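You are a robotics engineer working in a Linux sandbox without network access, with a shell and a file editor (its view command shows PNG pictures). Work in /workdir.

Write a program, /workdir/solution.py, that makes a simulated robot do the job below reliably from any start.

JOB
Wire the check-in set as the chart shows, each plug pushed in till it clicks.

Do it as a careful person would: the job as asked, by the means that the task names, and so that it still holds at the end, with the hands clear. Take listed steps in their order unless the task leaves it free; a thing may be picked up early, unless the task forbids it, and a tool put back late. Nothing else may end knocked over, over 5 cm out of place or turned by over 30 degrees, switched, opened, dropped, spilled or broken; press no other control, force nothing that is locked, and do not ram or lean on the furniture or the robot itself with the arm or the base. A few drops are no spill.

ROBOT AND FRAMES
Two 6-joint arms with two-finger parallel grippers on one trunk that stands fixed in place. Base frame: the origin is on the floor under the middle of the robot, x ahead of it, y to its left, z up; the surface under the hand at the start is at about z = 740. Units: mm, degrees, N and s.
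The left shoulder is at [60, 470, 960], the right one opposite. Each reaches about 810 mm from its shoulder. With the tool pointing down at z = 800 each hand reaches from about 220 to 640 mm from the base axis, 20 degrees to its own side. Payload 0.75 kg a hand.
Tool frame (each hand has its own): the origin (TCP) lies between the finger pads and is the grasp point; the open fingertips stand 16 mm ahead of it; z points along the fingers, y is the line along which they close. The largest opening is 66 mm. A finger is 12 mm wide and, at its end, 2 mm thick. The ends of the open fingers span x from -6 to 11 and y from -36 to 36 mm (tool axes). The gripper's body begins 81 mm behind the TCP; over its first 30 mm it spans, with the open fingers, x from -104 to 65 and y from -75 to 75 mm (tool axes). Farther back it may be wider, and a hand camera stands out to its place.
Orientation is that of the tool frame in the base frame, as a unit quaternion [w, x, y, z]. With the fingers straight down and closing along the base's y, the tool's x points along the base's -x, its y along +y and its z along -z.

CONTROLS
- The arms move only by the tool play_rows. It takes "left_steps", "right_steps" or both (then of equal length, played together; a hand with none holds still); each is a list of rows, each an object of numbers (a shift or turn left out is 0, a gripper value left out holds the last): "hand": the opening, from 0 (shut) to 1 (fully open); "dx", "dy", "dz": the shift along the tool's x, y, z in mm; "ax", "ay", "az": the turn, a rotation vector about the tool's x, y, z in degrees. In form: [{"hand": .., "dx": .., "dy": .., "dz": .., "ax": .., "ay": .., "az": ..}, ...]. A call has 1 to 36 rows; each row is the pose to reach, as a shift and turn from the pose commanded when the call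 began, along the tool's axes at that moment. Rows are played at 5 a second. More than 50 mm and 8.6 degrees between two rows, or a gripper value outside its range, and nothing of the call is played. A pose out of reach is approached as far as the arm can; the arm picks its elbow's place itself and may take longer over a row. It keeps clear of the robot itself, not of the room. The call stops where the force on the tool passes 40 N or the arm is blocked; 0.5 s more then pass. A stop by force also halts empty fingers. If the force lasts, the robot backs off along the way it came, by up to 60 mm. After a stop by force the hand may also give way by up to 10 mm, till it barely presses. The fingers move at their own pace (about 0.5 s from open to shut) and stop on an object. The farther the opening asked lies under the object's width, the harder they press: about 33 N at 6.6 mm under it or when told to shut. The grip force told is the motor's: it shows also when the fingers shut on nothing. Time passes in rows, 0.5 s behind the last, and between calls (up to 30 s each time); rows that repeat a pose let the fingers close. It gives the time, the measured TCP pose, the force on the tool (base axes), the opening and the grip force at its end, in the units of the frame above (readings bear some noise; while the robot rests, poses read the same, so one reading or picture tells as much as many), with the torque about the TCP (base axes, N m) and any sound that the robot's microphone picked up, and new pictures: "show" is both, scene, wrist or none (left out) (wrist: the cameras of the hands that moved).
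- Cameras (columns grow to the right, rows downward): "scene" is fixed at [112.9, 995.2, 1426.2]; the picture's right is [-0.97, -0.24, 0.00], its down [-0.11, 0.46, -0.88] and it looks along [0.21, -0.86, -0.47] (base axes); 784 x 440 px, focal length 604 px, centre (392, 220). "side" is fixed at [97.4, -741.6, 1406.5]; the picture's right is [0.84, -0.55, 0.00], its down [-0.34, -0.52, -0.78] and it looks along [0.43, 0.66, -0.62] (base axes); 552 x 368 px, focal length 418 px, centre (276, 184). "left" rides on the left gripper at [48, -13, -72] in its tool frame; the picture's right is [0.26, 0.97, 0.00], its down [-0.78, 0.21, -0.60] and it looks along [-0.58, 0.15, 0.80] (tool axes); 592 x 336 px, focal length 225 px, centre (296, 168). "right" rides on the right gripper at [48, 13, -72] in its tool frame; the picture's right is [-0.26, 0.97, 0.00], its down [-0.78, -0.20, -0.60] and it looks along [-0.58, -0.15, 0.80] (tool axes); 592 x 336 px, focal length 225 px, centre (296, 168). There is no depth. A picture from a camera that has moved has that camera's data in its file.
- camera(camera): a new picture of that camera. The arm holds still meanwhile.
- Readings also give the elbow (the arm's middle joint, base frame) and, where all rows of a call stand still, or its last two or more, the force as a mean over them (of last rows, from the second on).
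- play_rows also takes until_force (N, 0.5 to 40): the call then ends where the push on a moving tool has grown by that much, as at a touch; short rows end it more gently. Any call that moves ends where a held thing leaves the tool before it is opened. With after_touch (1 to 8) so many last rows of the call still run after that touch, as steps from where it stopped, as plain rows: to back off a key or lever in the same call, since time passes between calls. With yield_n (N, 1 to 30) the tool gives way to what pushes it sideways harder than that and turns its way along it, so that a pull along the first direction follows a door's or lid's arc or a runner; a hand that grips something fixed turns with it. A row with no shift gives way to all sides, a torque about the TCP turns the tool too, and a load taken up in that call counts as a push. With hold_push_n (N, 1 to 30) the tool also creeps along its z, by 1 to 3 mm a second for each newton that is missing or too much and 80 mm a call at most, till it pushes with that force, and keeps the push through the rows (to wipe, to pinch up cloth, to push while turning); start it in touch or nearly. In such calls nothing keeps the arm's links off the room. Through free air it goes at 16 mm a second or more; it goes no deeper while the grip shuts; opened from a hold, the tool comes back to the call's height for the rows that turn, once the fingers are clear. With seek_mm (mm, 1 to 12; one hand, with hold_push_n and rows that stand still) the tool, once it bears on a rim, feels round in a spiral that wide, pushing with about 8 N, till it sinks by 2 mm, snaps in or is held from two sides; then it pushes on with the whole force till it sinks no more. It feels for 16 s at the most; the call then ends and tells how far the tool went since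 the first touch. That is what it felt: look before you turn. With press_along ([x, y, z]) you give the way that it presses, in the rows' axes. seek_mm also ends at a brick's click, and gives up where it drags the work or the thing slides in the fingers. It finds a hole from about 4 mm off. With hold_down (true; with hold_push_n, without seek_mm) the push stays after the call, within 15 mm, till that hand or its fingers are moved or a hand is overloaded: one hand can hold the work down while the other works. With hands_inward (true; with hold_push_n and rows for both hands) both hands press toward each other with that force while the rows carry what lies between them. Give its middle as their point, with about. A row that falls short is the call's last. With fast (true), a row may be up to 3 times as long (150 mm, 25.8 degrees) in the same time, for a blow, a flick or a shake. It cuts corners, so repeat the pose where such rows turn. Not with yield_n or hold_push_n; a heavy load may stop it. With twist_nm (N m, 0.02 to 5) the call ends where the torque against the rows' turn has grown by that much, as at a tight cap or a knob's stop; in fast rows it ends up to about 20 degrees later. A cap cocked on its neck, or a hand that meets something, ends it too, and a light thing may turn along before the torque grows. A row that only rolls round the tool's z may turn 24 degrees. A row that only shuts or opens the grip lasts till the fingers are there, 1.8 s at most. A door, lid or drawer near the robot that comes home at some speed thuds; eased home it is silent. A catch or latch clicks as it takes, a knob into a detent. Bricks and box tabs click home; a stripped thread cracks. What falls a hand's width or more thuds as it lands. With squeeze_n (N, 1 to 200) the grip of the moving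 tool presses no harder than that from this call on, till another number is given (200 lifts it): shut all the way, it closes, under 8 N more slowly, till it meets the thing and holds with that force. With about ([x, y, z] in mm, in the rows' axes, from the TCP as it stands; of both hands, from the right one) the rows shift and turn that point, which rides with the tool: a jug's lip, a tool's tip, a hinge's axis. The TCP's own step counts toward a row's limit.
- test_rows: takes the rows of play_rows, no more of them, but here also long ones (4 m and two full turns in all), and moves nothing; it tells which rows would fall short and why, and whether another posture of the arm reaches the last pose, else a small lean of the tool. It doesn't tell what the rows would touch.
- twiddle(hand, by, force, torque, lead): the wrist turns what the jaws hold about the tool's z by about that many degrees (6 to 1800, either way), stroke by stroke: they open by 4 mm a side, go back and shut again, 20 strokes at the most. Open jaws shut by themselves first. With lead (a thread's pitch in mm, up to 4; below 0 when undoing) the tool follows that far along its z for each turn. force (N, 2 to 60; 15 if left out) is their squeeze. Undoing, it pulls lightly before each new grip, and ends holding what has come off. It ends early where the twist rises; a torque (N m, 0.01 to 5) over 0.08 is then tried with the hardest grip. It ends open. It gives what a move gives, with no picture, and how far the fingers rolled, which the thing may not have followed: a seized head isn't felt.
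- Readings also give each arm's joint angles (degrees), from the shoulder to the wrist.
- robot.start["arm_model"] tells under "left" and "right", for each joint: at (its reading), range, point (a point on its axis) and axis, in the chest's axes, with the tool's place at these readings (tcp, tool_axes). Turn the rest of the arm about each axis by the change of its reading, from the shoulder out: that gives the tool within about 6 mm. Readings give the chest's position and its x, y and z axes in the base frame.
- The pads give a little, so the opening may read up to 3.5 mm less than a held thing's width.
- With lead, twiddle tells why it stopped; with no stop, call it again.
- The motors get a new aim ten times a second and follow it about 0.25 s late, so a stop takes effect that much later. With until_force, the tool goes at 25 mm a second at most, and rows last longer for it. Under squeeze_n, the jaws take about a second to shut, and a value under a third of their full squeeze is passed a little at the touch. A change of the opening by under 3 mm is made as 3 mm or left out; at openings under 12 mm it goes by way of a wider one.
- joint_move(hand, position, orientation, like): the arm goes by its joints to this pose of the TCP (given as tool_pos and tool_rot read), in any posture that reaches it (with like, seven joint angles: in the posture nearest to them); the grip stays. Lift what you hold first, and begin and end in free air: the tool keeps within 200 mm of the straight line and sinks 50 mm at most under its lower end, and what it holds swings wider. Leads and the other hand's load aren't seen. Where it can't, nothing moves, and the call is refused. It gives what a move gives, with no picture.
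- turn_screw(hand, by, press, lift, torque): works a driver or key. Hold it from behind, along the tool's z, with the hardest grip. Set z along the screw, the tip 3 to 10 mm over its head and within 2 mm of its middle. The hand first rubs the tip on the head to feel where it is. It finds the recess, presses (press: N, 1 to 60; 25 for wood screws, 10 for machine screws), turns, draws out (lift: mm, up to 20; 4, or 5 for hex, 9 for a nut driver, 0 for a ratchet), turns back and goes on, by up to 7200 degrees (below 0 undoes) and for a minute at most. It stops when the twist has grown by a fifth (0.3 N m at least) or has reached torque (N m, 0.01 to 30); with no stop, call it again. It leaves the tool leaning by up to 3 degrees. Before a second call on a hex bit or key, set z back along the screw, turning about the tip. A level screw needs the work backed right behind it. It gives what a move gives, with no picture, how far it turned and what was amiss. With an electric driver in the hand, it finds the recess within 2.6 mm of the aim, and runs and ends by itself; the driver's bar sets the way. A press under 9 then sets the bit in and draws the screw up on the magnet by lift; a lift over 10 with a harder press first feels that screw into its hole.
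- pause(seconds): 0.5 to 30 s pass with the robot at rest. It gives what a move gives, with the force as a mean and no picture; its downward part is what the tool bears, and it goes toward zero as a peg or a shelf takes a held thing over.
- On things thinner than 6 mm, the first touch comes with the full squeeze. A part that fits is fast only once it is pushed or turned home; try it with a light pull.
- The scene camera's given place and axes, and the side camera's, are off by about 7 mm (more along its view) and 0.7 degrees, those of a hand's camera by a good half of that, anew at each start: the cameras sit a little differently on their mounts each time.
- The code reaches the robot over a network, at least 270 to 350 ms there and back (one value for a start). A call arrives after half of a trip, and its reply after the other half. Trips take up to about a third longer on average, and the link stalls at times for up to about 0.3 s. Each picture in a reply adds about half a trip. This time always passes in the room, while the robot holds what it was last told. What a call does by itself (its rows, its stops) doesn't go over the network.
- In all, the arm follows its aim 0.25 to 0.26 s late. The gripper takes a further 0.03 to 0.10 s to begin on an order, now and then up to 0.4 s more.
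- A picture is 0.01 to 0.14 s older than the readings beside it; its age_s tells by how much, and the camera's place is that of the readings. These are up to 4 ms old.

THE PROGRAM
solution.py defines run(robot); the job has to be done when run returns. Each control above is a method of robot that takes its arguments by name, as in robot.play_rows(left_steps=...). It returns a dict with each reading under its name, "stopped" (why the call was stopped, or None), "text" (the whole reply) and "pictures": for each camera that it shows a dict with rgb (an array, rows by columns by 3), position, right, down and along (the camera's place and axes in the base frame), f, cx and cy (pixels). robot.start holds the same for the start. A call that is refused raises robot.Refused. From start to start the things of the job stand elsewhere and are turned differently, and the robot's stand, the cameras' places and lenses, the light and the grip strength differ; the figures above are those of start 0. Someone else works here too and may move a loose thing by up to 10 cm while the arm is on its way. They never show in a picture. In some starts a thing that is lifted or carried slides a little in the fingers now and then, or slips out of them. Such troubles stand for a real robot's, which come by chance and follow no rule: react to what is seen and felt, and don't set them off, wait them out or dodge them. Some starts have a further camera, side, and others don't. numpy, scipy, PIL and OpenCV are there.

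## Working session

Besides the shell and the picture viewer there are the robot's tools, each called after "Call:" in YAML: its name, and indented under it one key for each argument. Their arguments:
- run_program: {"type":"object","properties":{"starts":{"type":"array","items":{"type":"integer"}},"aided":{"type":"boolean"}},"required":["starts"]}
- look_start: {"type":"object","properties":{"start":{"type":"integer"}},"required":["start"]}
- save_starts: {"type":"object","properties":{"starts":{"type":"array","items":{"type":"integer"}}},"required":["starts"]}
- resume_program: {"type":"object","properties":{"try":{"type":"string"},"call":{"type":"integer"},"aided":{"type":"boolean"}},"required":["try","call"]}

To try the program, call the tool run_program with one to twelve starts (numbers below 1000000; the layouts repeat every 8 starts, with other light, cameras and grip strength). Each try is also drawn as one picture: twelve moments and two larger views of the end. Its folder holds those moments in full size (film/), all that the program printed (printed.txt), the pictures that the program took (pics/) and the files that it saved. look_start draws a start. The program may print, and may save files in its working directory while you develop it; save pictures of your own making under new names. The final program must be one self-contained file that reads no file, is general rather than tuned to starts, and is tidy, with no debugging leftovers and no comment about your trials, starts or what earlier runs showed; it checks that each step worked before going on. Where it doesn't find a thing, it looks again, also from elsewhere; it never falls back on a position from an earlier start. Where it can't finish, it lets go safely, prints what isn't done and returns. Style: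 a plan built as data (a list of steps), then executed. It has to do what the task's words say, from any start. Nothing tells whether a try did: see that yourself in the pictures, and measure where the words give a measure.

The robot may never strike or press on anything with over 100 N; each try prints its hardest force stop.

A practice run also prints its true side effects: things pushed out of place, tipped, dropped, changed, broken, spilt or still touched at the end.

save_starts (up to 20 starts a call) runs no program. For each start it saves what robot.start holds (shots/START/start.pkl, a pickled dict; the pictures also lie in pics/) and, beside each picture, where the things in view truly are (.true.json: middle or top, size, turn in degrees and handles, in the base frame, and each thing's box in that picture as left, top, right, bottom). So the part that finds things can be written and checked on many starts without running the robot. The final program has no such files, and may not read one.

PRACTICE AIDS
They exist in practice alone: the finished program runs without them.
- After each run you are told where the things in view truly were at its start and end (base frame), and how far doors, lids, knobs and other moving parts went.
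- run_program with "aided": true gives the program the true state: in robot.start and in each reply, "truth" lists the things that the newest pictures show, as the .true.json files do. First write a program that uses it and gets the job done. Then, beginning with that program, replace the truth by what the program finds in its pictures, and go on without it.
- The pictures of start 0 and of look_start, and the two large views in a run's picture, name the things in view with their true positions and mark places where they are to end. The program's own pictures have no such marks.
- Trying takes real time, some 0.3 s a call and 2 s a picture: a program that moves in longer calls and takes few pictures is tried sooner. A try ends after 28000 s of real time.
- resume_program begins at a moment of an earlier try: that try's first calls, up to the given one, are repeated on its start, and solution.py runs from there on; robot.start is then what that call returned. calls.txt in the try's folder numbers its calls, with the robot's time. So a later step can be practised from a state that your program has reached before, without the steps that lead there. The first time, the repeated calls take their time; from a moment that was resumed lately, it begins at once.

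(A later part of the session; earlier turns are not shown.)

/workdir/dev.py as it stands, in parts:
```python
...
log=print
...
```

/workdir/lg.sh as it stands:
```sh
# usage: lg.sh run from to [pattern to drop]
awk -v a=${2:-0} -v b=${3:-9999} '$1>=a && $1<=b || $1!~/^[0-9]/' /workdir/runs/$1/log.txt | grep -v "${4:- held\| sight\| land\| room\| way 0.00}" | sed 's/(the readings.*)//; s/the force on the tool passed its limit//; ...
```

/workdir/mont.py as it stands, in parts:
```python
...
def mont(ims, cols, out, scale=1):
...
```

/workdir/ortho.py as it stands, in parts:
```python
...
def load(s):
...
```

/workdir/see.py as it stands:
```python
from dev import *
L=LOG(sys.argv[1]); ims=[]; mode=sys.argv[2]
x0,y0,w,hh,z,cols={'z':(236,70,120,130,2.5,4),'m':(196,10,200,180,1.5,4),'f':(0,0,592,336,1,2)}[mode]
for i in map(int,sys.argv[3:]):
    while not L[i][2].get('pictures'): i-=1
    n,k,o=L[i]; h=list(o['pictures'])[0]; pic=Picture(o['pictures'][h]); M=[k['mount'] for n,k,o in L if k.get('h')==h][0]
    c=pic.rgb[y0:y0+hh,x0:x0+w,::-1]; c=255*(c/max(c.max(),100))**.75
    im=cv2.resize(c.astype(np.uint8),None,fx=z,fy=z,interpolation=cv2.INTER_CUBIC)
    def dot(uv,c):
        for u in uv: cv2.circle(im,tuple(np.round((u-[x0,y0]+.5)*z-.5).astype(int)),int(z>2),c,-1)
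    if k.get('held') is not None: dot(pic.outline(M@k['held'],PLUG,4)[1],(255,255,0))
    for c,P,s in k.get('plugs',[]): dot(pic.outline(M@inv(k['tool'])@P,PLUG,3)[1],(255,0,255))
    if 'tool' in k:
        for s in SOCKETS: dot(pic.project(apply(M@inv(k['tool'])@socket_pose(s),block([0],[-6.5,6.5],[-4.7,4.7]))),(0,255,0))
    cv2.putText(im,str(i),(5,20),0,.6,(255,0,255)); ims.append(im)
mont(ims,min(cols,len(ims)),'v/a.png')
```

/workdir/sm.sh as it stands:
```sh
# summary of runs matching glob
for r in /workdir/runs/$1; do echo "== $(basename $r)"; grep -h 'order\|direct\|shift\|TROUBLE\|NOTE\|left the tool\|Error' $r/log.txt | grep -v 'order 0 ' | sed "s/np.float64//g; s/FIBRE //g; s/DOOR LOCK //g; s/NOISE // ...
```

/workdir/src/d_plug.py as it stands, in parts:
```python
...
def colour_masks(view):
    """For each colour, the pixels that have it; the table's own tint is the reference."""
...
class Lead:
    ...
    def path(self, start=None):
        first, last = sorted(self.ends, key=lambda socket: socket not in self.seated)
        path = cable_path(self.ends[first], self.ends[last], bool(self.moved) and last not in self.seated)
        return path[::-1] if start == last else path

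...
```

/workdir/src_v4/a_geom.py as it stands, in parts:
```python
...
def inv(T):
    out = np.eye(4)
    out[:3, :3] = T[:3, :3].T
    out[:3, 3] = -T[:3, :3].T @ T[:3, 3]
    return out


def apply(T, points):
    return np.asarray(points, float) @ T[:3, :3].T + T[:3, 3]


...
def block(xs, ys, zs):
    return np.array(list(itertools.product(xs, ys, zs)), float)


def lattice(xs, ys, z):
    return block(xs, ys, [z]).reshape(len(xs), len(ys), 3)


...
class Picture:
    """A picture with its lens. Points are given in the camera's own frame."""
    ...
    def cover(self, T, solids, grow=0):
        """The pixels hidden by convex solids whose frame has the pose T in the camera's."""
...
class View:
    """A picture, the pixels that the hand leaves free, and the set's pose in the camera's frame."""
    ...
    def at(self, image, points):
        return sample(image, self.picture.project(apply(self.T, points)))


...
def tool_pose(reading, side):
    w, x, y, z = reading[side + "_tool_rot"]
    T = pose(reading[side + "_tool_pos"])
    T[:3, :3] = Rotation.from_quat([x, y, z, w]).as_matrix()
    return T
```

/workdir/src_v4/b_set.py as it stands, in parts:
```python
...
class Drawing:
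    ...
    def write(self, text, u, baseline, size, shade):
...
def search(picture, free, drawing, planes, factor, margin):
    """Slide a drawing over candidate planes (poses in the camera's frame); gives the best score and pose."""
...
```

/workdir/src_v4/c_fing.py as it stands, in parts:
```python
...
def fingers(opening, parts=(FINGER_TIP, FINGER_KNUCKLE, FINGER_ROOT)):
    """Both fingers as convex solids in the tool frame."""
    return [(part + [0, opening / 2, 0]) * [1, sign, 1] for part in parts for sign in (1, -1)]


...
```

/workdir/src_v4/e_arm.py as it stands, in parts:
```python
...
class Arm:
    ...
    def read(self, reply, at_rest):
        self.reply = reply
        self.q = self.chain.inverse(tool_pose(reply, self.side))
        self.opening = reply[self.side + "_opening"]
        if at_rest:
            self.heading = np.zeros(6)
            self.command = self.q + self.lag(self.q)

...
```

View /workdir/v/a.png

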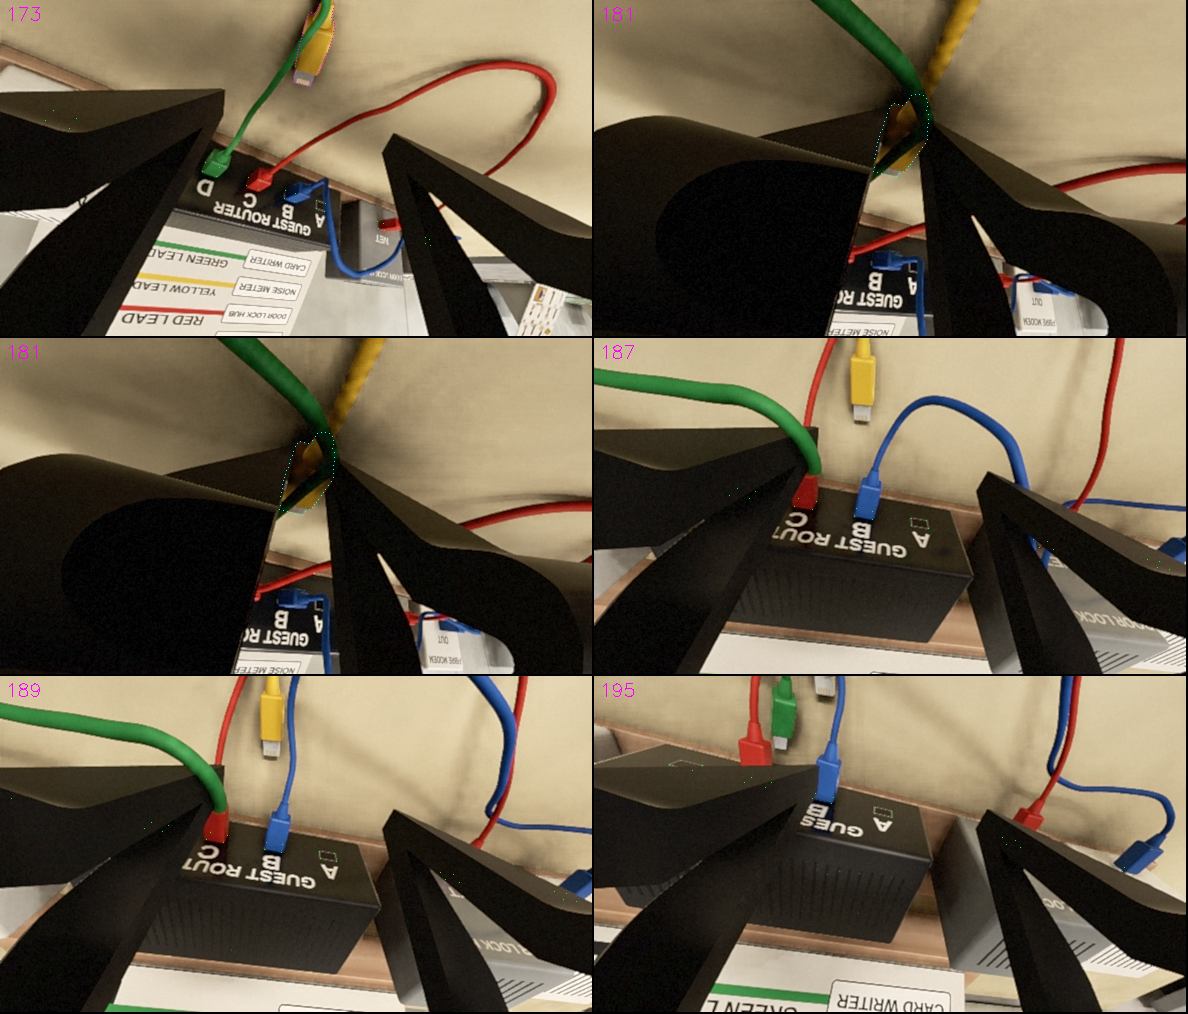

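```bash
cd /workdir && ls runs | cut -c1-3 | uniq -c | tr '\n' ' '; cat dev.py; cat x_dev.py; sed -n 1,140p src/d_plug.py
```

```text
      1 002       2 003       3 004       1 005       1 006       1 007       1 008       1 009       2 010       1 011       7 012       2 013       2 014       2 015       8 016       2 017       1 018       1 019       1 020       1 021       8 022       8 023       6 024       9 025      10 026 import glob,pickle,sys,time
for _f in sorted(glob.glob('/workdir/src/*.py')): exec(compile(open(_f).read(),_f,'exec'))
from mont import mont
from plot import plot
np.set_printoptions(suppress=True,linewidth=200,precision=2)
def LOG(r): return pickle.load(open(f'/workdir/runs/{r}/log.pkl','rb'))
def commands(L):
    cmd={}; out=[]
    for n,k,o in L:
        if n=='joint_move':
            T=pose(k['position']); T[:3,:3]=Rotation.from_quat(np.roll(k['orientation'],-1)).as_matrix(); cmd[k['hand']]=T
        for h in ('left','right'):
            if n=='play_rows' and h+'_steps' in k:
                r=k[h+'_steps'][-1]; cmd[h]=cmd[h]@from_twist(np.array([r.get(x,0) for x in ("dx", "dy", "dz", "ax", "ay", "az")])*np.repeat([1,DEG],3))
        out.append(dict(cmd))
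    return out
log=print
mark=lambda **k:None
def LOG(r):
    L=pickle.load(open(glob.glob(f'/workdir/runs/{r}/log.pkl')[0],'rb'))
    for n,k,o in L:
        for p in o.get('pictures',{}).values():
            if p['rgb'].ndim<3: p['rgb']=cv2.imdecode(p['rgb'],1)
    return L


import pickle, time, traceback, sys
np.set_printoptions(suppress=True,linewidth=200,precision=1)
class Rec:
    def __init__(s,r): s.r=r; s.start=r.start; s.Refused=r.Refused; s.log=[('start',{},r.start)]; s.lines=[]
    def __getattr__(s,n):
        def f(**k):
            o=getattr(s.r,n)(**k); s.log.append((n,k,o))
            if o.get('heard') not in (None,'snap'): log('HEARD',o['heard'])
            return o
        return f
def mark(**k): REC.log[-1][1].update(pickle.loads(pickle.dumps({a:[(p.colour,p.pose,getattr(p,'score',0)) for p in b] if a=='plugs' else b for a,b in k.items()})))
def log(*a):
    f=lambda x: '%.2f'%x if isinstance(x,(float,np.floating)) else '%s%s%s'%(x.colour,x.pose[:3,3],angles(x.pose).round().astype(int)) if isinstance(x,Plug) else str(x)
    l='%d %s'%(len(REC.log)-1,' '.join(map(f,a))); REC.lines.append(l)
    if a and isinstance(a[0],str) and a[0] in ('TROUBLE','STOP','HEARD','NOTE') and sum(1 for x in REC.lines if x.split()[1:2] in (['TROUBLE'],['STOP'],['HEARD']))<7: print(l[:110])
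_run=run
def run(robot):
    global REC
    REC=Rec(robot); t=time.process_time()
    try: _run(REC)
    except Exception: print(traceback.format_exc()[-700:]); REC.lines.append(traceback.format_exc())
    finally:
        for n,k,o in REC.log:
            for p in o.get('pictures',{}).values(): p['rgb']=cv2.imencode('.png',np.asarray(p['rgb']))[1]
        pickle.dump(REC.log,open('log.pkl','wb')); open('log.txt','w').write('\n'.join(REC.lines)+'\ncpu %.0f\n'%(time.process_time()-t))
# ---------------------------------------------------------------------------
# Plugs. A plug's frame lies in the middle of its body, x toward its nose, z toward its contacts.
# ---------------------------------------------------------------------------

def rounded_block(half_sizes, radius):
    corner = block([0, 1], [0, 1], [0, 1])[1:]
    corner = np.array(half_sizes) - radius + radius * corner / np.linalg.norm(corner, axis=1)[:, None]
    return np.concatenate([corner * signs for signs in block([-1, 1], [-1, 1], [-1, 1])])


def ring(x, radius):
    return np.array([[x, radius * np.cos(a), radius * np.sin(a)] for a in np.arange(0, 360, 22.5) * DEG])


BODY = rounded_block([13.8, 7.5, 7.0], 2.0)
BOOT = np.r_[ring(-13.8, 4.8), ring(-23.5, 3.0)]
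NOSE = block([13.8, 25.0], [-5.8, 5.8], [-4.0, 4.0])
PLUG = [BODY, BOOT, NOSE]
STUB = np.r_[ring(-23.5, 2.3), ring(-33, 2.3), ring(-43, 2.3)]  # the first, straight piece of its cable
TIP = np.array([25.0, 0, 0])
SEAT_DEPTH = 11.0  # how far the tip is in when the plug has clicked
LYING = TABLE + 7
ALOFT = LYING + 8  # a plug above this rests on something other than the table
TOP = lattice(np.arange(-330, 100, 2), np.arange(-560, 561, 2), LYING)  # where a plug may lie

# Name: its chroma, and a mix of red, green and blue in which it stands out.
COLOURS = {
    "blue": ((-0.58, 0.8), (-0.8, -0.1, 1.0)),
    "red": ((1.25, -0.05), (1.0, -0.7, -0.4)),
    "green": ((-0.85, -0.5), (-0.7, 1.0, -0.3)),
    "yellow": ((0.12, -0.95), (0.45, 0.4, -1.0)),
}


@dataclass(eq=False)
class Plug:
    colour: str
    pose: np.ndarray
    doubt: np.ndarray = None  # the covariance of its place


def plugged(socket, depth=SEAT_DEPTH):
    """The pose of a plug whose tip is that deep in a socket."""
    return socket_pose(socket) @ pose([depth, 0, 0] - TIP)


def chroma(rgb):
    logs = np.log(rgb + 10)
    return logs[..., ::2] - logs[..., 1:2]


def colour_masks(view):
    """For each colour, the pixels that have it; the table's own tint is the reference."""
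    tints = chroma(cv2.GaussianBlur(view.picture.rgb, (0, 0), 0.8))
    table = lattice(np.arange(-260, -20, 8), np.arange(-480, 480, 8), TABLE)
    seen = view.at(view.free, table) > 0.99
    if seen.sum() > 30:
        tints = tints - np.median(view.at(tints, table)[seen], axis=0)
    strength = np.linalg.norm(tints, axis=2)
    masks = {}
    for colour, (tint, _) in COLOURS.items():
        full = np.linalg.norm(tint)
        along = tints @ np.float32(tint / full)
        masks[colour] = (along > 0.45 * full) & (along > 0.85 * strength) & view.free
    return masks


def plug_outline(picture, T, step):
    """The outline of a plug's coloured part, but for what its cable or its nose hides: points, pixels and normals."""
    points, pixels, normals, part = picture.outline(T, PLUG if inv(T)[0, 3] > TIP[0] else PLUG[:2], step)
    rim = (part < 2) & (points[:, 0] > BOOT[:, 0].min() + 0.1)
    return points[rim], pixels[rim], normals[rim]


def fit_plug(picture, free, colour, prior, covariance, reaches):
    """Refine a plug's pose in the camera's frame by its outline.

    Gives the pose, its covariance and the share of the outline in view that was found.
    """
    image = np.maximum(picture.rgb @ np.float32(COLOURS[colour][1]), 0)
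    T, uncertainty, share = prior, covariance, 0.0
    for reach in reaches:
        points, pixels, normals = plug_outline(picture, T, 1.5)
        shown = sample(free, pixels) > 0.99
        if shown.sum() < 12:
            return prior, covariance, 0.0
        offset, slope = find_edges(image, pixels, normals, reach)
        good = shown & (slope > 4)
        T, uncertainty, errors = fit_pose(picture, T, points[good], (pixels + offset[:, None] * normals)[good],
                                          normals[good, None] * 2.5 / reach, prior, covariance)
        share = np.sum(errors < 1.3) / shown.sum()
    return T, uncertainty, share


def likeness(view, mask, place, shifts):
    """How much a colour mask looks like a plug at a place, for each of some shifts in the plug's frame.

    The mask is 1 where the colour is, -1 where it is not and 0 where the view is blocked.
    """
    picture, T = view.picture, view.T @ place
    scale = picture.f / max(T[2, 3], 40)
    _, pixels, normals = plug_outline(picture, T, 2 * scale)
    if len(pixels) < 22:
        return np.zeros(len(shifts))
    moves = (picture.project(apply(T, shifts)) - picture.project(T[:3, 3]))[:, None]
    inner, outer = (sample(mask, pixels + k * normals + moves) for k in (-2 * scale, 1.5 + 1.5 * scale))
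    tail, core, nose = (sample(mask, picture.project(apply(T, part)) + moves) for part in (
        block([-26, -23, -20], [0], [0]), block([-9, -3, 3, 9], [-4, 0, 4], [0]), block([22, 24], [-2, 0, 2], [2])))
    edge = (np.maximum(inner, 0) * np.maximum(-outer, 0)).mean(axis=1) / (0.25 + 0.75 * abs(inner * outer).mean(axis=1))
    return edge * (core >= 0).mean(axis=1) + 0.075 * (tail.mean(axis=1) - nose.mean(axis=1) - 2)


def signed_mask(view, masks, colour):
    """1 where a colour is, -1 where it is not, and 0 where the hand or another lead blocks the view."""
    free = view.free & ~widen(np.any([mask for name, mask in masks.items() if name != colour], axis=0), 1)
    return np.float32(free * np.where(masks[colour], 1, -1))


def plug_near(view, mask, colour, spot):
    """How clearly a plug shows near a spot, from 0 to 2, and its pose."""
    shifts = block(np.arange(-12, 13, 2), np.arange(-4, 5, 2), [0])
    scores = np.array([likeness(view, mask, pose(spot, yaw), shifts) for yaw in range(0, 360, 12)])
    turn, shift = np.unravel_index(scores.argmax(), scores.shape)
    if scores.max() < 0.35:
        return 0, None
    guess = view.T @ pose(spot, 12 * turn) @ pose(shifts[shift])
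    doubt = spread([4, 4, 2], [4, 3, 10]) if spot[2] < ALOFT else spread(5, [4, 8, 10])
    T, _, share = fit_plug(view.picture, mask != 0, colour, guess, doubt, (6, 4, 2, 2) if guess[2, 3] < 190 else (3, 2))
    place = inv(view.T) @ T
    score = likeness(view, mask, place, np.zeros((1, 3)))[0]
    return (score + share) * (score > 0.45 and share > 0.6), place


def find_plugs(view, masks, colour, hints):
    """The loose plugs of one colour, on the table or caught above it, the clearest first; hints are likely places."""
    mask, eye = signed_mask(view, masks, colour), inv(view.T)[:3, 3]

    def on_ray(point, z):
        return eye + (point - eye) * (z - eye[2]) / (point[2] - eye[2])
```

```bash
cd /workdir && cat > q7.py <<'E'
from dev import *
import os,re
out=[]
for r in sorted(glob.glob('runs/0[12]*')):
    r=os.path.basename(r)
    if int(r[:3])<16 or not os.path.exists(f'runs/{r}/log.pkl'): continue
    L=pickle.load(open(f'runs/{r}/log.pkl','rb')); lines=open(f'runs/{r}/log.txt').read().split('\n')
    colour=None
    for l in lines:
        m=re.search(r'(blue|red|green|yellow)\[.*(direct|shift)',l)
        if m: colour=m[1]
        if ' opening ' in l:
            i=int(l.split()[0]); n,k,o=L[i]
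            if not o.get('pictures'): continue
            h=list(o['pictures'])[0]; p=o['pictures'][h]; p['rgb']=cv2.imdecode(p['rgb'],1); pic=Picture(p)
            j=i
            while L[j][1].get('h')!=h: j-=1
            M=L[j][1]['mount']; tool=L[j][1]['tool']@inv(tool_pose(L[j][2],h))@tool_pose(o,h)
            out.append(dict(r=r,i=i,p=p,M=M,tool=tool,colour=colour,held=k.get('held'),opening=o[h+'_opening']))
pickle.dump(out,open('grips.pkl','wb')); print(len(out))
E
python3 q7.py; grep -n "class View" -A22 src/*.py | cut -d- -f3- | head -40; grep -n "^PAD" src/*.py; cat mont.py
```

```text
526
src/a_geom.py:141:class View:
    """A picture, the pixels that the hand leaves free, and the set's pose in the camera's frame."""

    picture: Picture
    free: np.ndarray
    T: np.ndarray

    def at(self, image, points):
        return sample(image, self.picture.project(apply(self.T, points)))


def widen(mask, pixels):
    disc = cv2.getStructuringElement(cv2.MORPH_ELLIPSE, (2 * pixels + 1,) * 2)
    return cv2.dilate(mask.astype(np.uint8), disc) > 0


def sample(image, pixels):
    """An image's values at a list or a grid of pixels; zero outside it."""
    pixels = np.asarray(pixels, np.float32)
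    if not pixels.size:
        return np.zeros(pixels.shape[:-1] + image.shape[2:], np.float32)
    grid = np.clip(pixels if pixels.ndim == 3 else pixels[:, None], -9, 9999)
    values = cv2.remap(image.astype(np.float32, copy=False), grid, None, cv2.INTER_LINEAR)
src/c_fing.py:6:PAD = np.array([3.0, 0, 10.0])  # where a plug's middle is held, in the tool frame
import cv2, numpy as np, sys
def mont(ims, cols, out, scale=1):
    ims=[cv2.imread(i) if isinstance(i,str) else i for i in ims]
    if scale!=1: ims=[cv2.resize(i,None,fx=scale,fy=scale,interpolation=cv2.INTER_CUBIC if scale>1 else cv2.INTER_AREA) for i in ims]
    ims=[cv2.cvtColor(i,cv2.COLOR_GRAY2BGR) if i.ndim==2 else i for i in ims]
    h=max(i.shape[0] for i in ims); w=max(i.shape[1] for i in ims)
    rows=(len(ims)+cols-1)//cols
    M=np.zeros((rows*(h+2),cols*(w+2),3),np.uint8)
    for k,i in enumerate(ims):
        r,c=divmod(k,cols); M[r*(h+2):r*(h+2)+i.shape[0],c*(w+2):c*(w+2)+i.shape[1]]=i
    cv2.imwrite(out,M)
if __name__=='__main__':
    mont(sys.argv[4:],int(sys.argv[2]),sys.argv[1],float(sys.argv[3]))
```

```bash
cd /workdir && cat > q8.py <<'E'
from dev import *
G=pickle.load(open('grips.pkl','rb'))
gap=block(np.arange(-9,16,3),np.arange(-6,7,1.5),[1,-4,-9,-14]).reshape(9,-1,3)
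for g in G:
    pic=Picture(g['p']); free=~pic.cover(g['M'],fingers(g['opening']),1)
    v=View(pic,free,g['M']@inv(g['tool'])); masks=colour_masks(v)
    g['s']=max((v.at(m,apply(g['tool'],gap.reshape(-1,3)).reshape(gap.shape))>.5).any(axis=1).sum() for c,m in masks.items() if c!=g['colour'])
print(np.bincount([g['s'] for g in G]))
G.sort(key=lambda g:-g['s']); ims=[]
for g in G[:24]:
    c=g['p']['rgb'][40:220,206:386,::-1]; c=(255*(c/max(c.max(),100))**.75).astype(np.uint8).copy()
    cv2.putText(c,f"{g['r'][1:3]}.{g['r'][9:]} {g['i']} s{g['s']} {g['opening']}",(2,175),0,.42,(255,0,255)); ims.append(c)
mont(ims,6,'v/a.png')
E
python3 q8.py
```

```text
[416  16  20  33  17  11   7   0   1   5]
```

View /workdir/v/a.png

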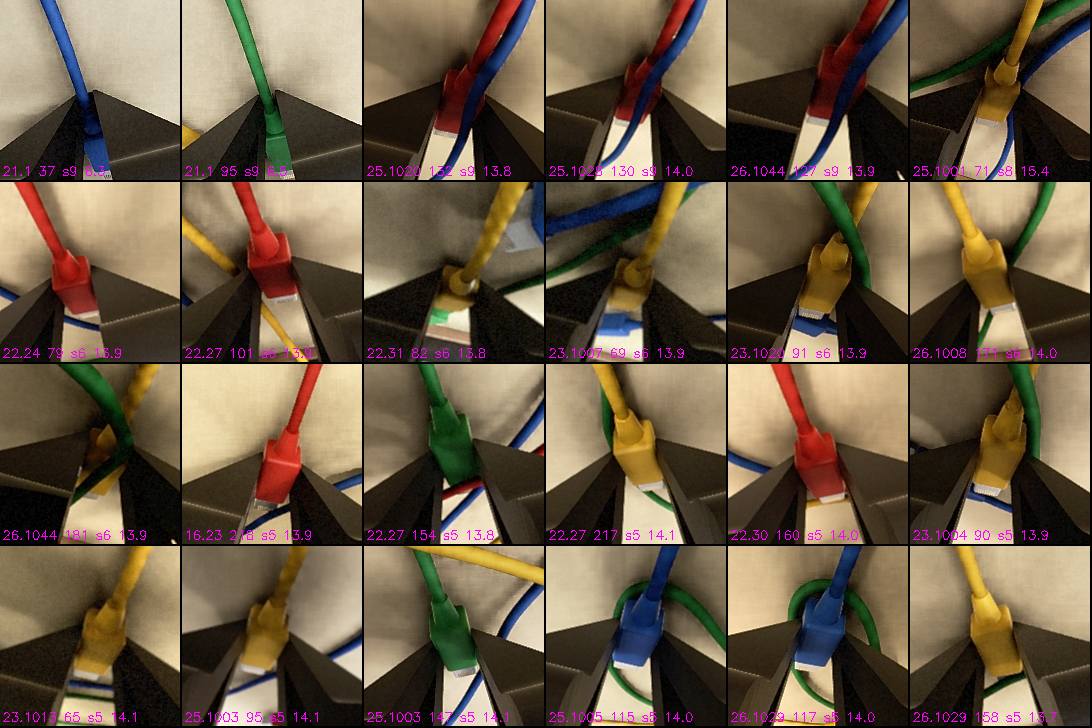

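```bash
cd /workdir && cat > q8.py <<'E'
from dev import *
G=[g for g in pickle.load(open('grips.pkl','rb')) if g['held'] is not None]
for g in G:
    pic=Picture(g['p']); free=~pic.cover(g['M'],fingers(g['opening']),2)
    v=View(pic,free,g['M']@inv(g['tool'])); masks=colour_masks(v)
    top=apply(g['tool']@g['held'],lattice(np.arange(-9,10,3),np.arange(-7,8),7))
    g['s']=max((v.at(m,top)>.5).any(axis=1).sum() for c,m in masks.items() if c!=g['colour'])
    g['a']=max((v.at(m,top)).mean() for c,m in masks.items() if c!=g['colour'])
print(top.shape,np.bincount([g['s'] for g in G]))
G.sort(key=lambda g:-g['a'])
for g in G[:12]: print(g['r'],g['i'],g['s'],round(g['a'],2))
E
python3 q8.py; sed -n '/^LEAD_LENGTH/,/^def cable_path/p' src/d_plug.py; grep -n "SPAN" src/*.py | cut -c1-170
```

```text
(7, 15, 3) [478   1   0   0   0   0   0   3]
025_start1028 130 7 0.17
026_start1044 127 7 0.16
025_start1020 132 7 0.13
026_start1044 181 1 0.02
022_start29 140 0 0.0
016_start16 34 0 0.0
016_start16 46 0 0.0
016_start16 64 0 0.0
016_start16 80 0 0.0
016_start16 98 0 0.0
016_start16 135 0 0.0
016_start16 153 0 0.0
LEAD_LENGTH = 470  # from the middle of one plug to that of the other
SLACK_SPAN = 305  # plugs this far apart still lie at ease
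TAUT_SPAN = 385  # beyond this, one drags the other along


def cable_path(one, other, trailing=False):
src/d_plug.py:195:SLACK_SPAN = 305  # plugs this far apart still lie at ease
src/d_plug.py:196:TAUT_SPAN = 385  # beyond this, one drags the other along
src/d_plug.py:268:            drag = pull * max(0, 1 - TAUT_SPAN / np.linalg.norm(pull))
src/d_plug.py:269:            cost = max(0, np.linalg.norm(pull) - SLACK_SPAN) / 80 + max(0, 70 - side * pull[1]) / 10
src/g_plan.py:140:                    cost += max(0, distance(place, end) - SLACK_SPAN) / 10
```

```bash
cd /workdir && python3 see.py 026_start1044 f 174 178 179 181 && python3 - <<'E'
import cv2
a=cv2.imread('/workdir/v/a.png'); a=(255*(a/255.)**.6).astype('uint8'); cv2.imwrite('/workdir/v/a.png',a)
E
sh lg.sh 026_start1044 172 183 xxx
```

```text
172 A yellow[-136.9 -51.8 -34.6][20 0 -1] direct 0.06 0 0 left 27
173 sight yellow[-136.7 -51.9 -34.6][20 -1 -1] 1.81
174 sight hidden
174 way 0.82 [-35. 15. 0.] 960
174 way 0.32 [ 60. -10. 0.] 960
174 NOTE out [-35. 15. 0.] [ 60. -10. 0.]
174 room ((1.1428571428571428), -8, 7, 0.7)
178 sight yellow[-136.9 -52. -34.3][19 2 1] 1.71
179 sight yellow[-136.9 -52. -34.2][20 0 -1] 1.70
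180 land [-3. -0.4 14.8] [-3.8 0. 14.3]
181 opening 13.90
181 held [-3. -0. 14.8] [ 0.2 27.1 0. ] 0.65 24 13.90
183 STOP stopped in row 9 (left hand): at 40 N (the readings
183 TROUBLE the arm was stopped on its way
cpu 92
```

View /workdir/v/a.png

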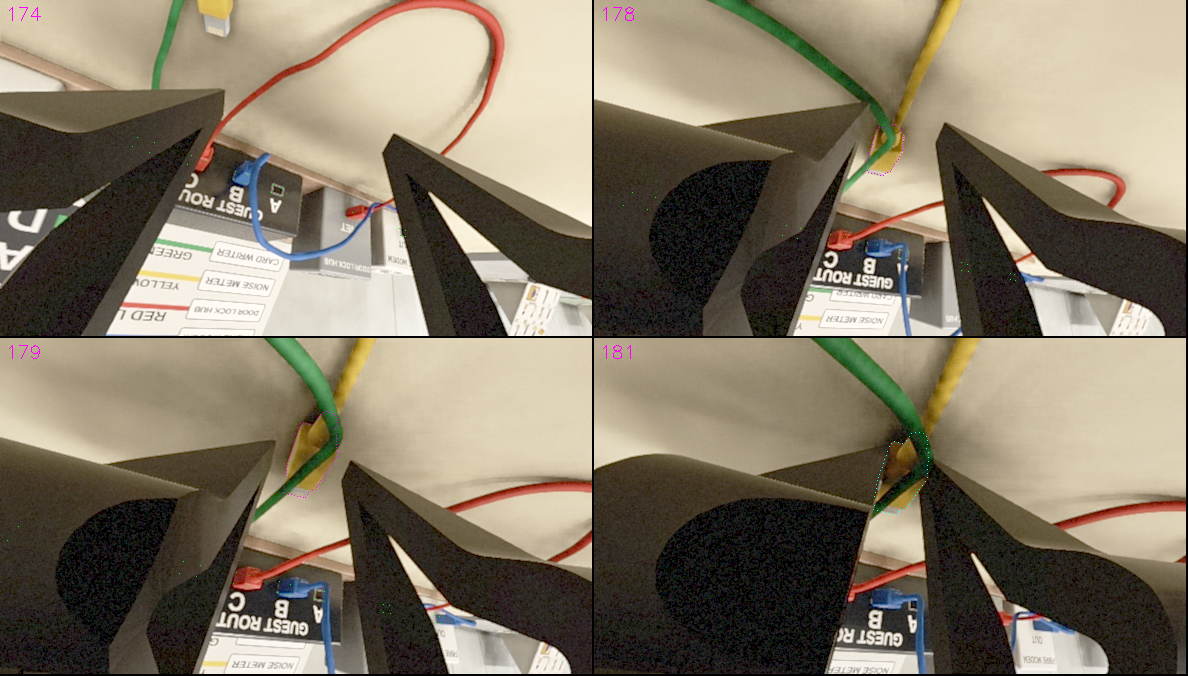

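```bash
cd /workdir && python3 see.py 026_start1044 f 125 127 210 227 && python3 - <<'E'
import cv2
a=cv2.imread('/workdir/v/a.png'); a=(255*(a/255.)**.6).astype('uint8'); cv2.imwrite('/workdir/v/a.png',cv2.resize(a,None,fx=.75,fy=.75,interpolation=cv2.INTER_AREA))
E
```

```text
(no output)
```

View /workdir/v/a.png

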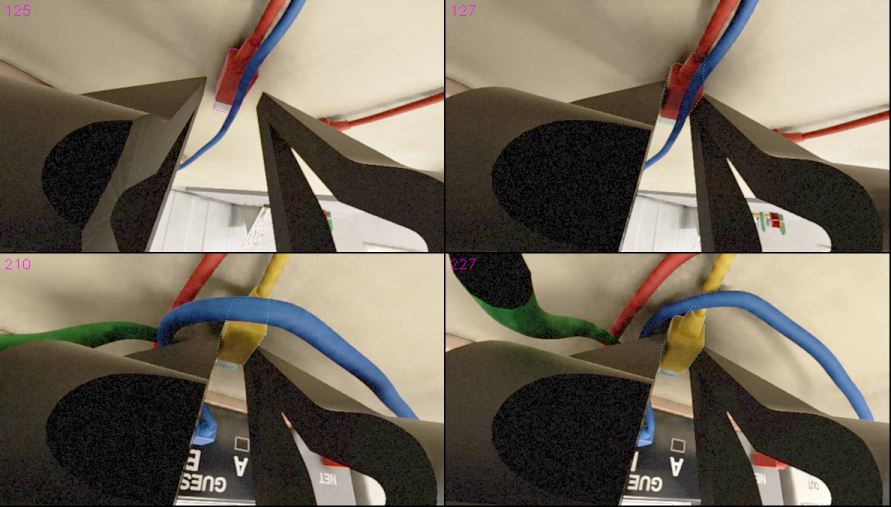

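```bash
cd /workdir && python3 - <<'E'
s=open('q7.py').read()
s=s.replace("out.append(dict(","p2=L[j][2]['pictures'][h]\n            if p2['rgb'].ndim<3: p2['rgb']=cv2.imdecode(p2['rgb'],1)\n            out.append(dict(p2=p2,tool2=L[j][1]['tool'],opening2=L[j][2][h+'_opening'],seated=L[j][1].get('seated'),")
open('q7.py','w').write(s)
E
python3 q7.py; cat > q8.py <<'E'
from dev import *
G=[g for g in pickle.load(open('grips.pkl','rb')) if g['held'] is not None]
for g in G:
    pic=Picture(g['p2']); free=~pic.cover(g['M'],fingers(g['opening2']),3)
    v=View(pic,free,g['M']@inv(g['tool2'])); masks=colour_masks(v)
    top=apply(g['tool']@g['held'],lattice(np.arange(-12,13,3),np.arange(-7,8),7))
    g['s']=max(((v.at(m,top)>.5).any(axis=1).sum(),c) for c,m in masks.items() if c!=g['colour'])
    g['a']=max((v.at(m,top)).mean() for c,m in masks.items() if c!=g['colour'])
print(top.shape,np.bincount([g['s'][0] for g in G]))
G.sort(key=lambda g:-g['a'])
for g in G[:12]: print(g['r'],g['i'],g['s'],round(g['a'],2))
E
python3 q8.py
```

```text
526
(9, 15, 3) [462   8   6   0   2   0   0   0   0   4]
026_start1044 210 (np.int64(4), 'blue') 0.41
026_start1044 181 (np.int64(9), 'green') 0.26
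023_start1012 216 (np.int64(4), 'blue') 0.23
026_start1044 127 (np.int64(9), 'blue') 0.22
025_start1028 130 (np.int64(9), 'blue') 0.2
025_start1020 132 (np.int64(9), 'blue') 0.2
023_start1004 74 (np.int64(2), 'green') 0.14
023_start1012 183 (np.int64(2), 'blue') 0.1
023_start1028 84 (np.int64(2), 'green') 0.07
023_start1012 166 (np.int64(2), 'blue') 0.07
023_start1020 183 (np.int64(1), 'blue') 0.03
023_start1012 73 (np.int64(1), 'green') 0.02
```

```bash
cd /workdir && sh lg.sh 026_start1044 319 425 ' way\| room\| seat' | cut -c1-90; python3 see.py 026_start1044 f 320 338 371 385 399 418 && python3 - <<'E'
import cv2
a=cv2.imread('/workdir/v/a.png'); cv2.imwrite('/workdir/v/a.png',cv2.resize(a,None,fx=.85,fy=.85,interpolation=cv2.INTER_AREA))
E
```

```text
319 rest 1.22 [-100. -60. -34.5] 10.00
319 D green[-46.5 -12. -34.7][-13 0 -5] shift 5.50 -32 0 left 25
320 sight green[-46.4 -13.1 -33. ][-12 8 -16] 1.29
321 sight green[-47. -12.5 -32.9][-20 -5 5] 1.58
325 TROUBLE the plug is not where it was
329 rest 1.25 [-115. -60. -34.5] 10.00
329 D green[-47.5 -13.2 -32.6][-13 3 -5] shift 5.62 -44 0 left 15
330 sight green[-47. -12.9 -32.3][-12 7 -16] 1.40
331 sight hidden
335 sight hidden
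337 sight hidden
338 land [-35.9 -3.9 21.4] [-38.4 0. 21.8]
339 opening 0.00
340 TROUBLE the plug was not lifted
345 rest 1.20 [-85. -40. -34.5] 10.00
345 D green[-52.7 21.4 -34.5][14 2 -3] shift 5.74 -56 0 left 15
346 sight green[-52.2 21.8 -33.6][14 -2 -1] 1.59
347 sight green[-52.7 20. -32.3][ 7 -2 8] 1.50
351 TROUBLE the plug is not where it was
355 rest 1.03 [-145. -20. -34.5] 50.00
355 D green[-63.9 44.2 -34.6][35 -2 -1] shift 4.57 0 -25 left 35
356 sight green[-63.6 45. -33.2][38 -9 1] 1.92
357 sight green[-64.2 46.2 -31.6][42 -2 11] 1.81
361 sight green[-64.4 45.3 -31.5][ 38 -13 -2] 1.87
362 sight hidden
363 land [ 4.5 2.2 13.4] [ 2.2 -0. 11.9]
364 opening 13.90
370 D green[-101. 3.4 -34.4][17 -1 2] direct 0.08 0 0 right 37
372 sight green[-100.7 2.7 -33.3][16 -1 -5] 1.84
373 sight hidden
377 sight green[-108. 7.7 -34.5][ 5 2 -15] 1.55
379 TROUBLE the plug is not where it was
384 D green[-100.3 15.2 -34.4][27 -2 2] direct 2.84 0 0 right 37
386 sight green[-94.2 18.3 -33.7][27 -1 -3] 1.82
387 sight hidden
387 NOTE out [15. 5. 0.] [15. 5. 0.]
391 sight green[-97. 14.6 -31.1][20 -2 -1] 1.50
393 sight green[-99.2 14.2 -31. ][ 25 -16 -1] 1.75
393 TROUBLE the fingers can't get down to the plug
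398 rest 1.22 [-70. -40. -34.5] 10.00
398 D green[-102.9 13.1 -34.3][24 -1 0] shift 4.88 -56 0 left 15
399 sight green[-99. 16.8 -34.1][27 -8 3] 1.87
400 sight green[-100.3 12.6 -34.4][21 -2 4] 1.52
404 sight green[-95.3 19. -33.9][ 23 -3 -12] 1.51
405 TROUBLE the plug is not where it was
409 rest 1.20 [-70. -40. -34.5] 10.00
409 D green[-89.1 36.8 -34.6][38 -1 -4] shift 5.38 -44 0 left 15
410 sight green[-88.8 37.9 -32.9][42 -3 3] 1.92
411 sight hidden
415 sight green[-88.7 38.1 -31.1][39 -1 0] 1.57
417 sight hidden
418 land [-49. -1.4 24.5] [-47. 0. 24.1]
419 opening 0.00
420 TROUBLE the plug was not lifted
cpu 92
```

View /workdir/v/a.png

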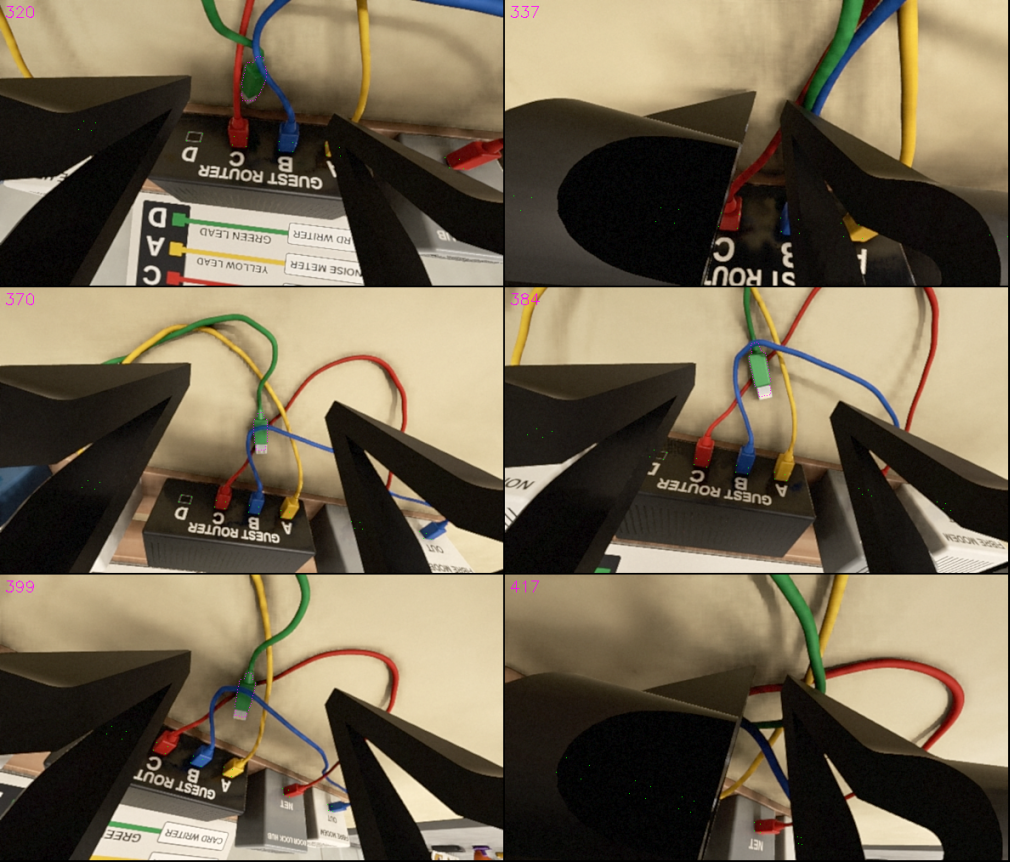

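```bash
cd /workdir && cp -r src src_v5 && cat ed.py && grep -n "^def cheapest" -A16 src/a_geom.py && grep -n "^def distance\|^def level\|^def pose\|^def angles" -A5 src/a_geom.py && cat x_e4.py | head -30; sh sm.sh 022_start28 | tail -22
```

```text
def edit(f,*pairs):
    f='/workdir/src/'+f; s=open(f).read()
    for p in pairs:
        if len(p)==2:
            assert s.count(p[0])==1,(s.count(p[0]),p[0]); s=s.replace(*p)
        else:
            assert s.count(p[0])==1,(s.count(p[0]),p[0]); i=s.index(p[0]); j=s.index(p[1],i+1) if p[1] else len(s); s=s[:i]+p[2]+s[j:]
    open(f,'w').write(s)
75:def cheapest(options, surcharge=lambda choice: 0):
76-    """The best of (cost, choice) pairs, or (inf, None). The surcharge is reckoned only where it can matter."""
77-    best = np.inf, None
78-    for cost, choice in sorted(options, key=lambda option: option[0]):
79-        if cost >= best[0]:
80-            break
81-        best = min(best, (cost + surcharge(choice), choice), key=lambda option: option[0])
82-    return best
83-
84-
85-class Picture:
86-    """A picture with its lens. Points are given in the camera's own frame."""
87-
88-    def __init__(self, data):
89-        self.rgb = np.asarray(data["rgb"], np.float32)
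90-        self.grey = self.rgb.mean(axis=2)
91-        self.shape = self.grey.shape
18:def pose(position=(0, 0, 0), yaw=0.0, pitch=0.0, roll=0.0):
19-    """A pose from a place and angles in degrees; a positive pitch dips the x axis."""
20-    T = np.eye(4)
21-    T[:3, :3] = Rotation.from_euler("ZYX", [yaw, pitch, roll], degrees=True).as_matrix()
22-    T[:3, 3] = position
23-    return T
--
26:def angles(T):
27-    """Yaw, pitch and roll of a pose, in degrees."""
28-    return Rotation.from_matrix(T[:3, :3]).as_euler("ZYX", degrees=True)
29-
30-
31-def inv(T):
--
67:def level(T):
68-    return pose(T[:3, 3], yaw=angles(T)[0])
69-
70-
71:def distance(a, b):
72-    return np.linalg.norm(a[:3, 3] - b[:3, 3])
73-
74-
75-def cheapest(options, surcharge=lambda choice: 0):
76-    """The best of (cost, choice) pairs, or (inf, None). The surcharge is reckoned only where it can matter."""

_pr=Job.plan_round
def pr(self):
    if getattr(self,'once',0): return
    self.once=1; _pr(self); self.missing=lambda:[]; self.wanted={}
Job.plan_round=pr
== 022_start28
26 order 3 [MODEM A METER WRITER D B C HUB]
27 MODEM blue[-57 108][-14 2 -2] d left 22
46 A yellow[-153 -162][2 1 -1] shift 3 0 0 right 15
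58 A yellow[-189 -1][48 1 -1] d left 27
80 METER yellow[-145 -235][-74 -1 3] d right 27
99 WRITER green[-71 -25][10 2 0] d right 37
124 D green[-81 82][52 0 -3] shift 4 0 -25 left 25
138 D green[-52 9][5 5 9] shift 3 0 0 left 15
176 TROUBLE no loose green plug is in sight
177 B blue[-165 -54][-66 2 21] d left 27
190 TROUBLE the plug sits badly in the fingers
196 B blue[-151 -50][-80 0 5] d left 27
205 TROUBLE the fingers dont hold the plug alone
211 B blue[-146 -49][-75 0 10] direct 2 0 0 left 27
239 C red[-133 259][68 0 -3] d left 27
260 HUB red[-168 289][76 0 -4] d left 27
282 order 3 [D]
308 TROUBLE no loose green plug is in sight
332 order 6 [D]
334 TROUBLE the plug lies out of reach
```

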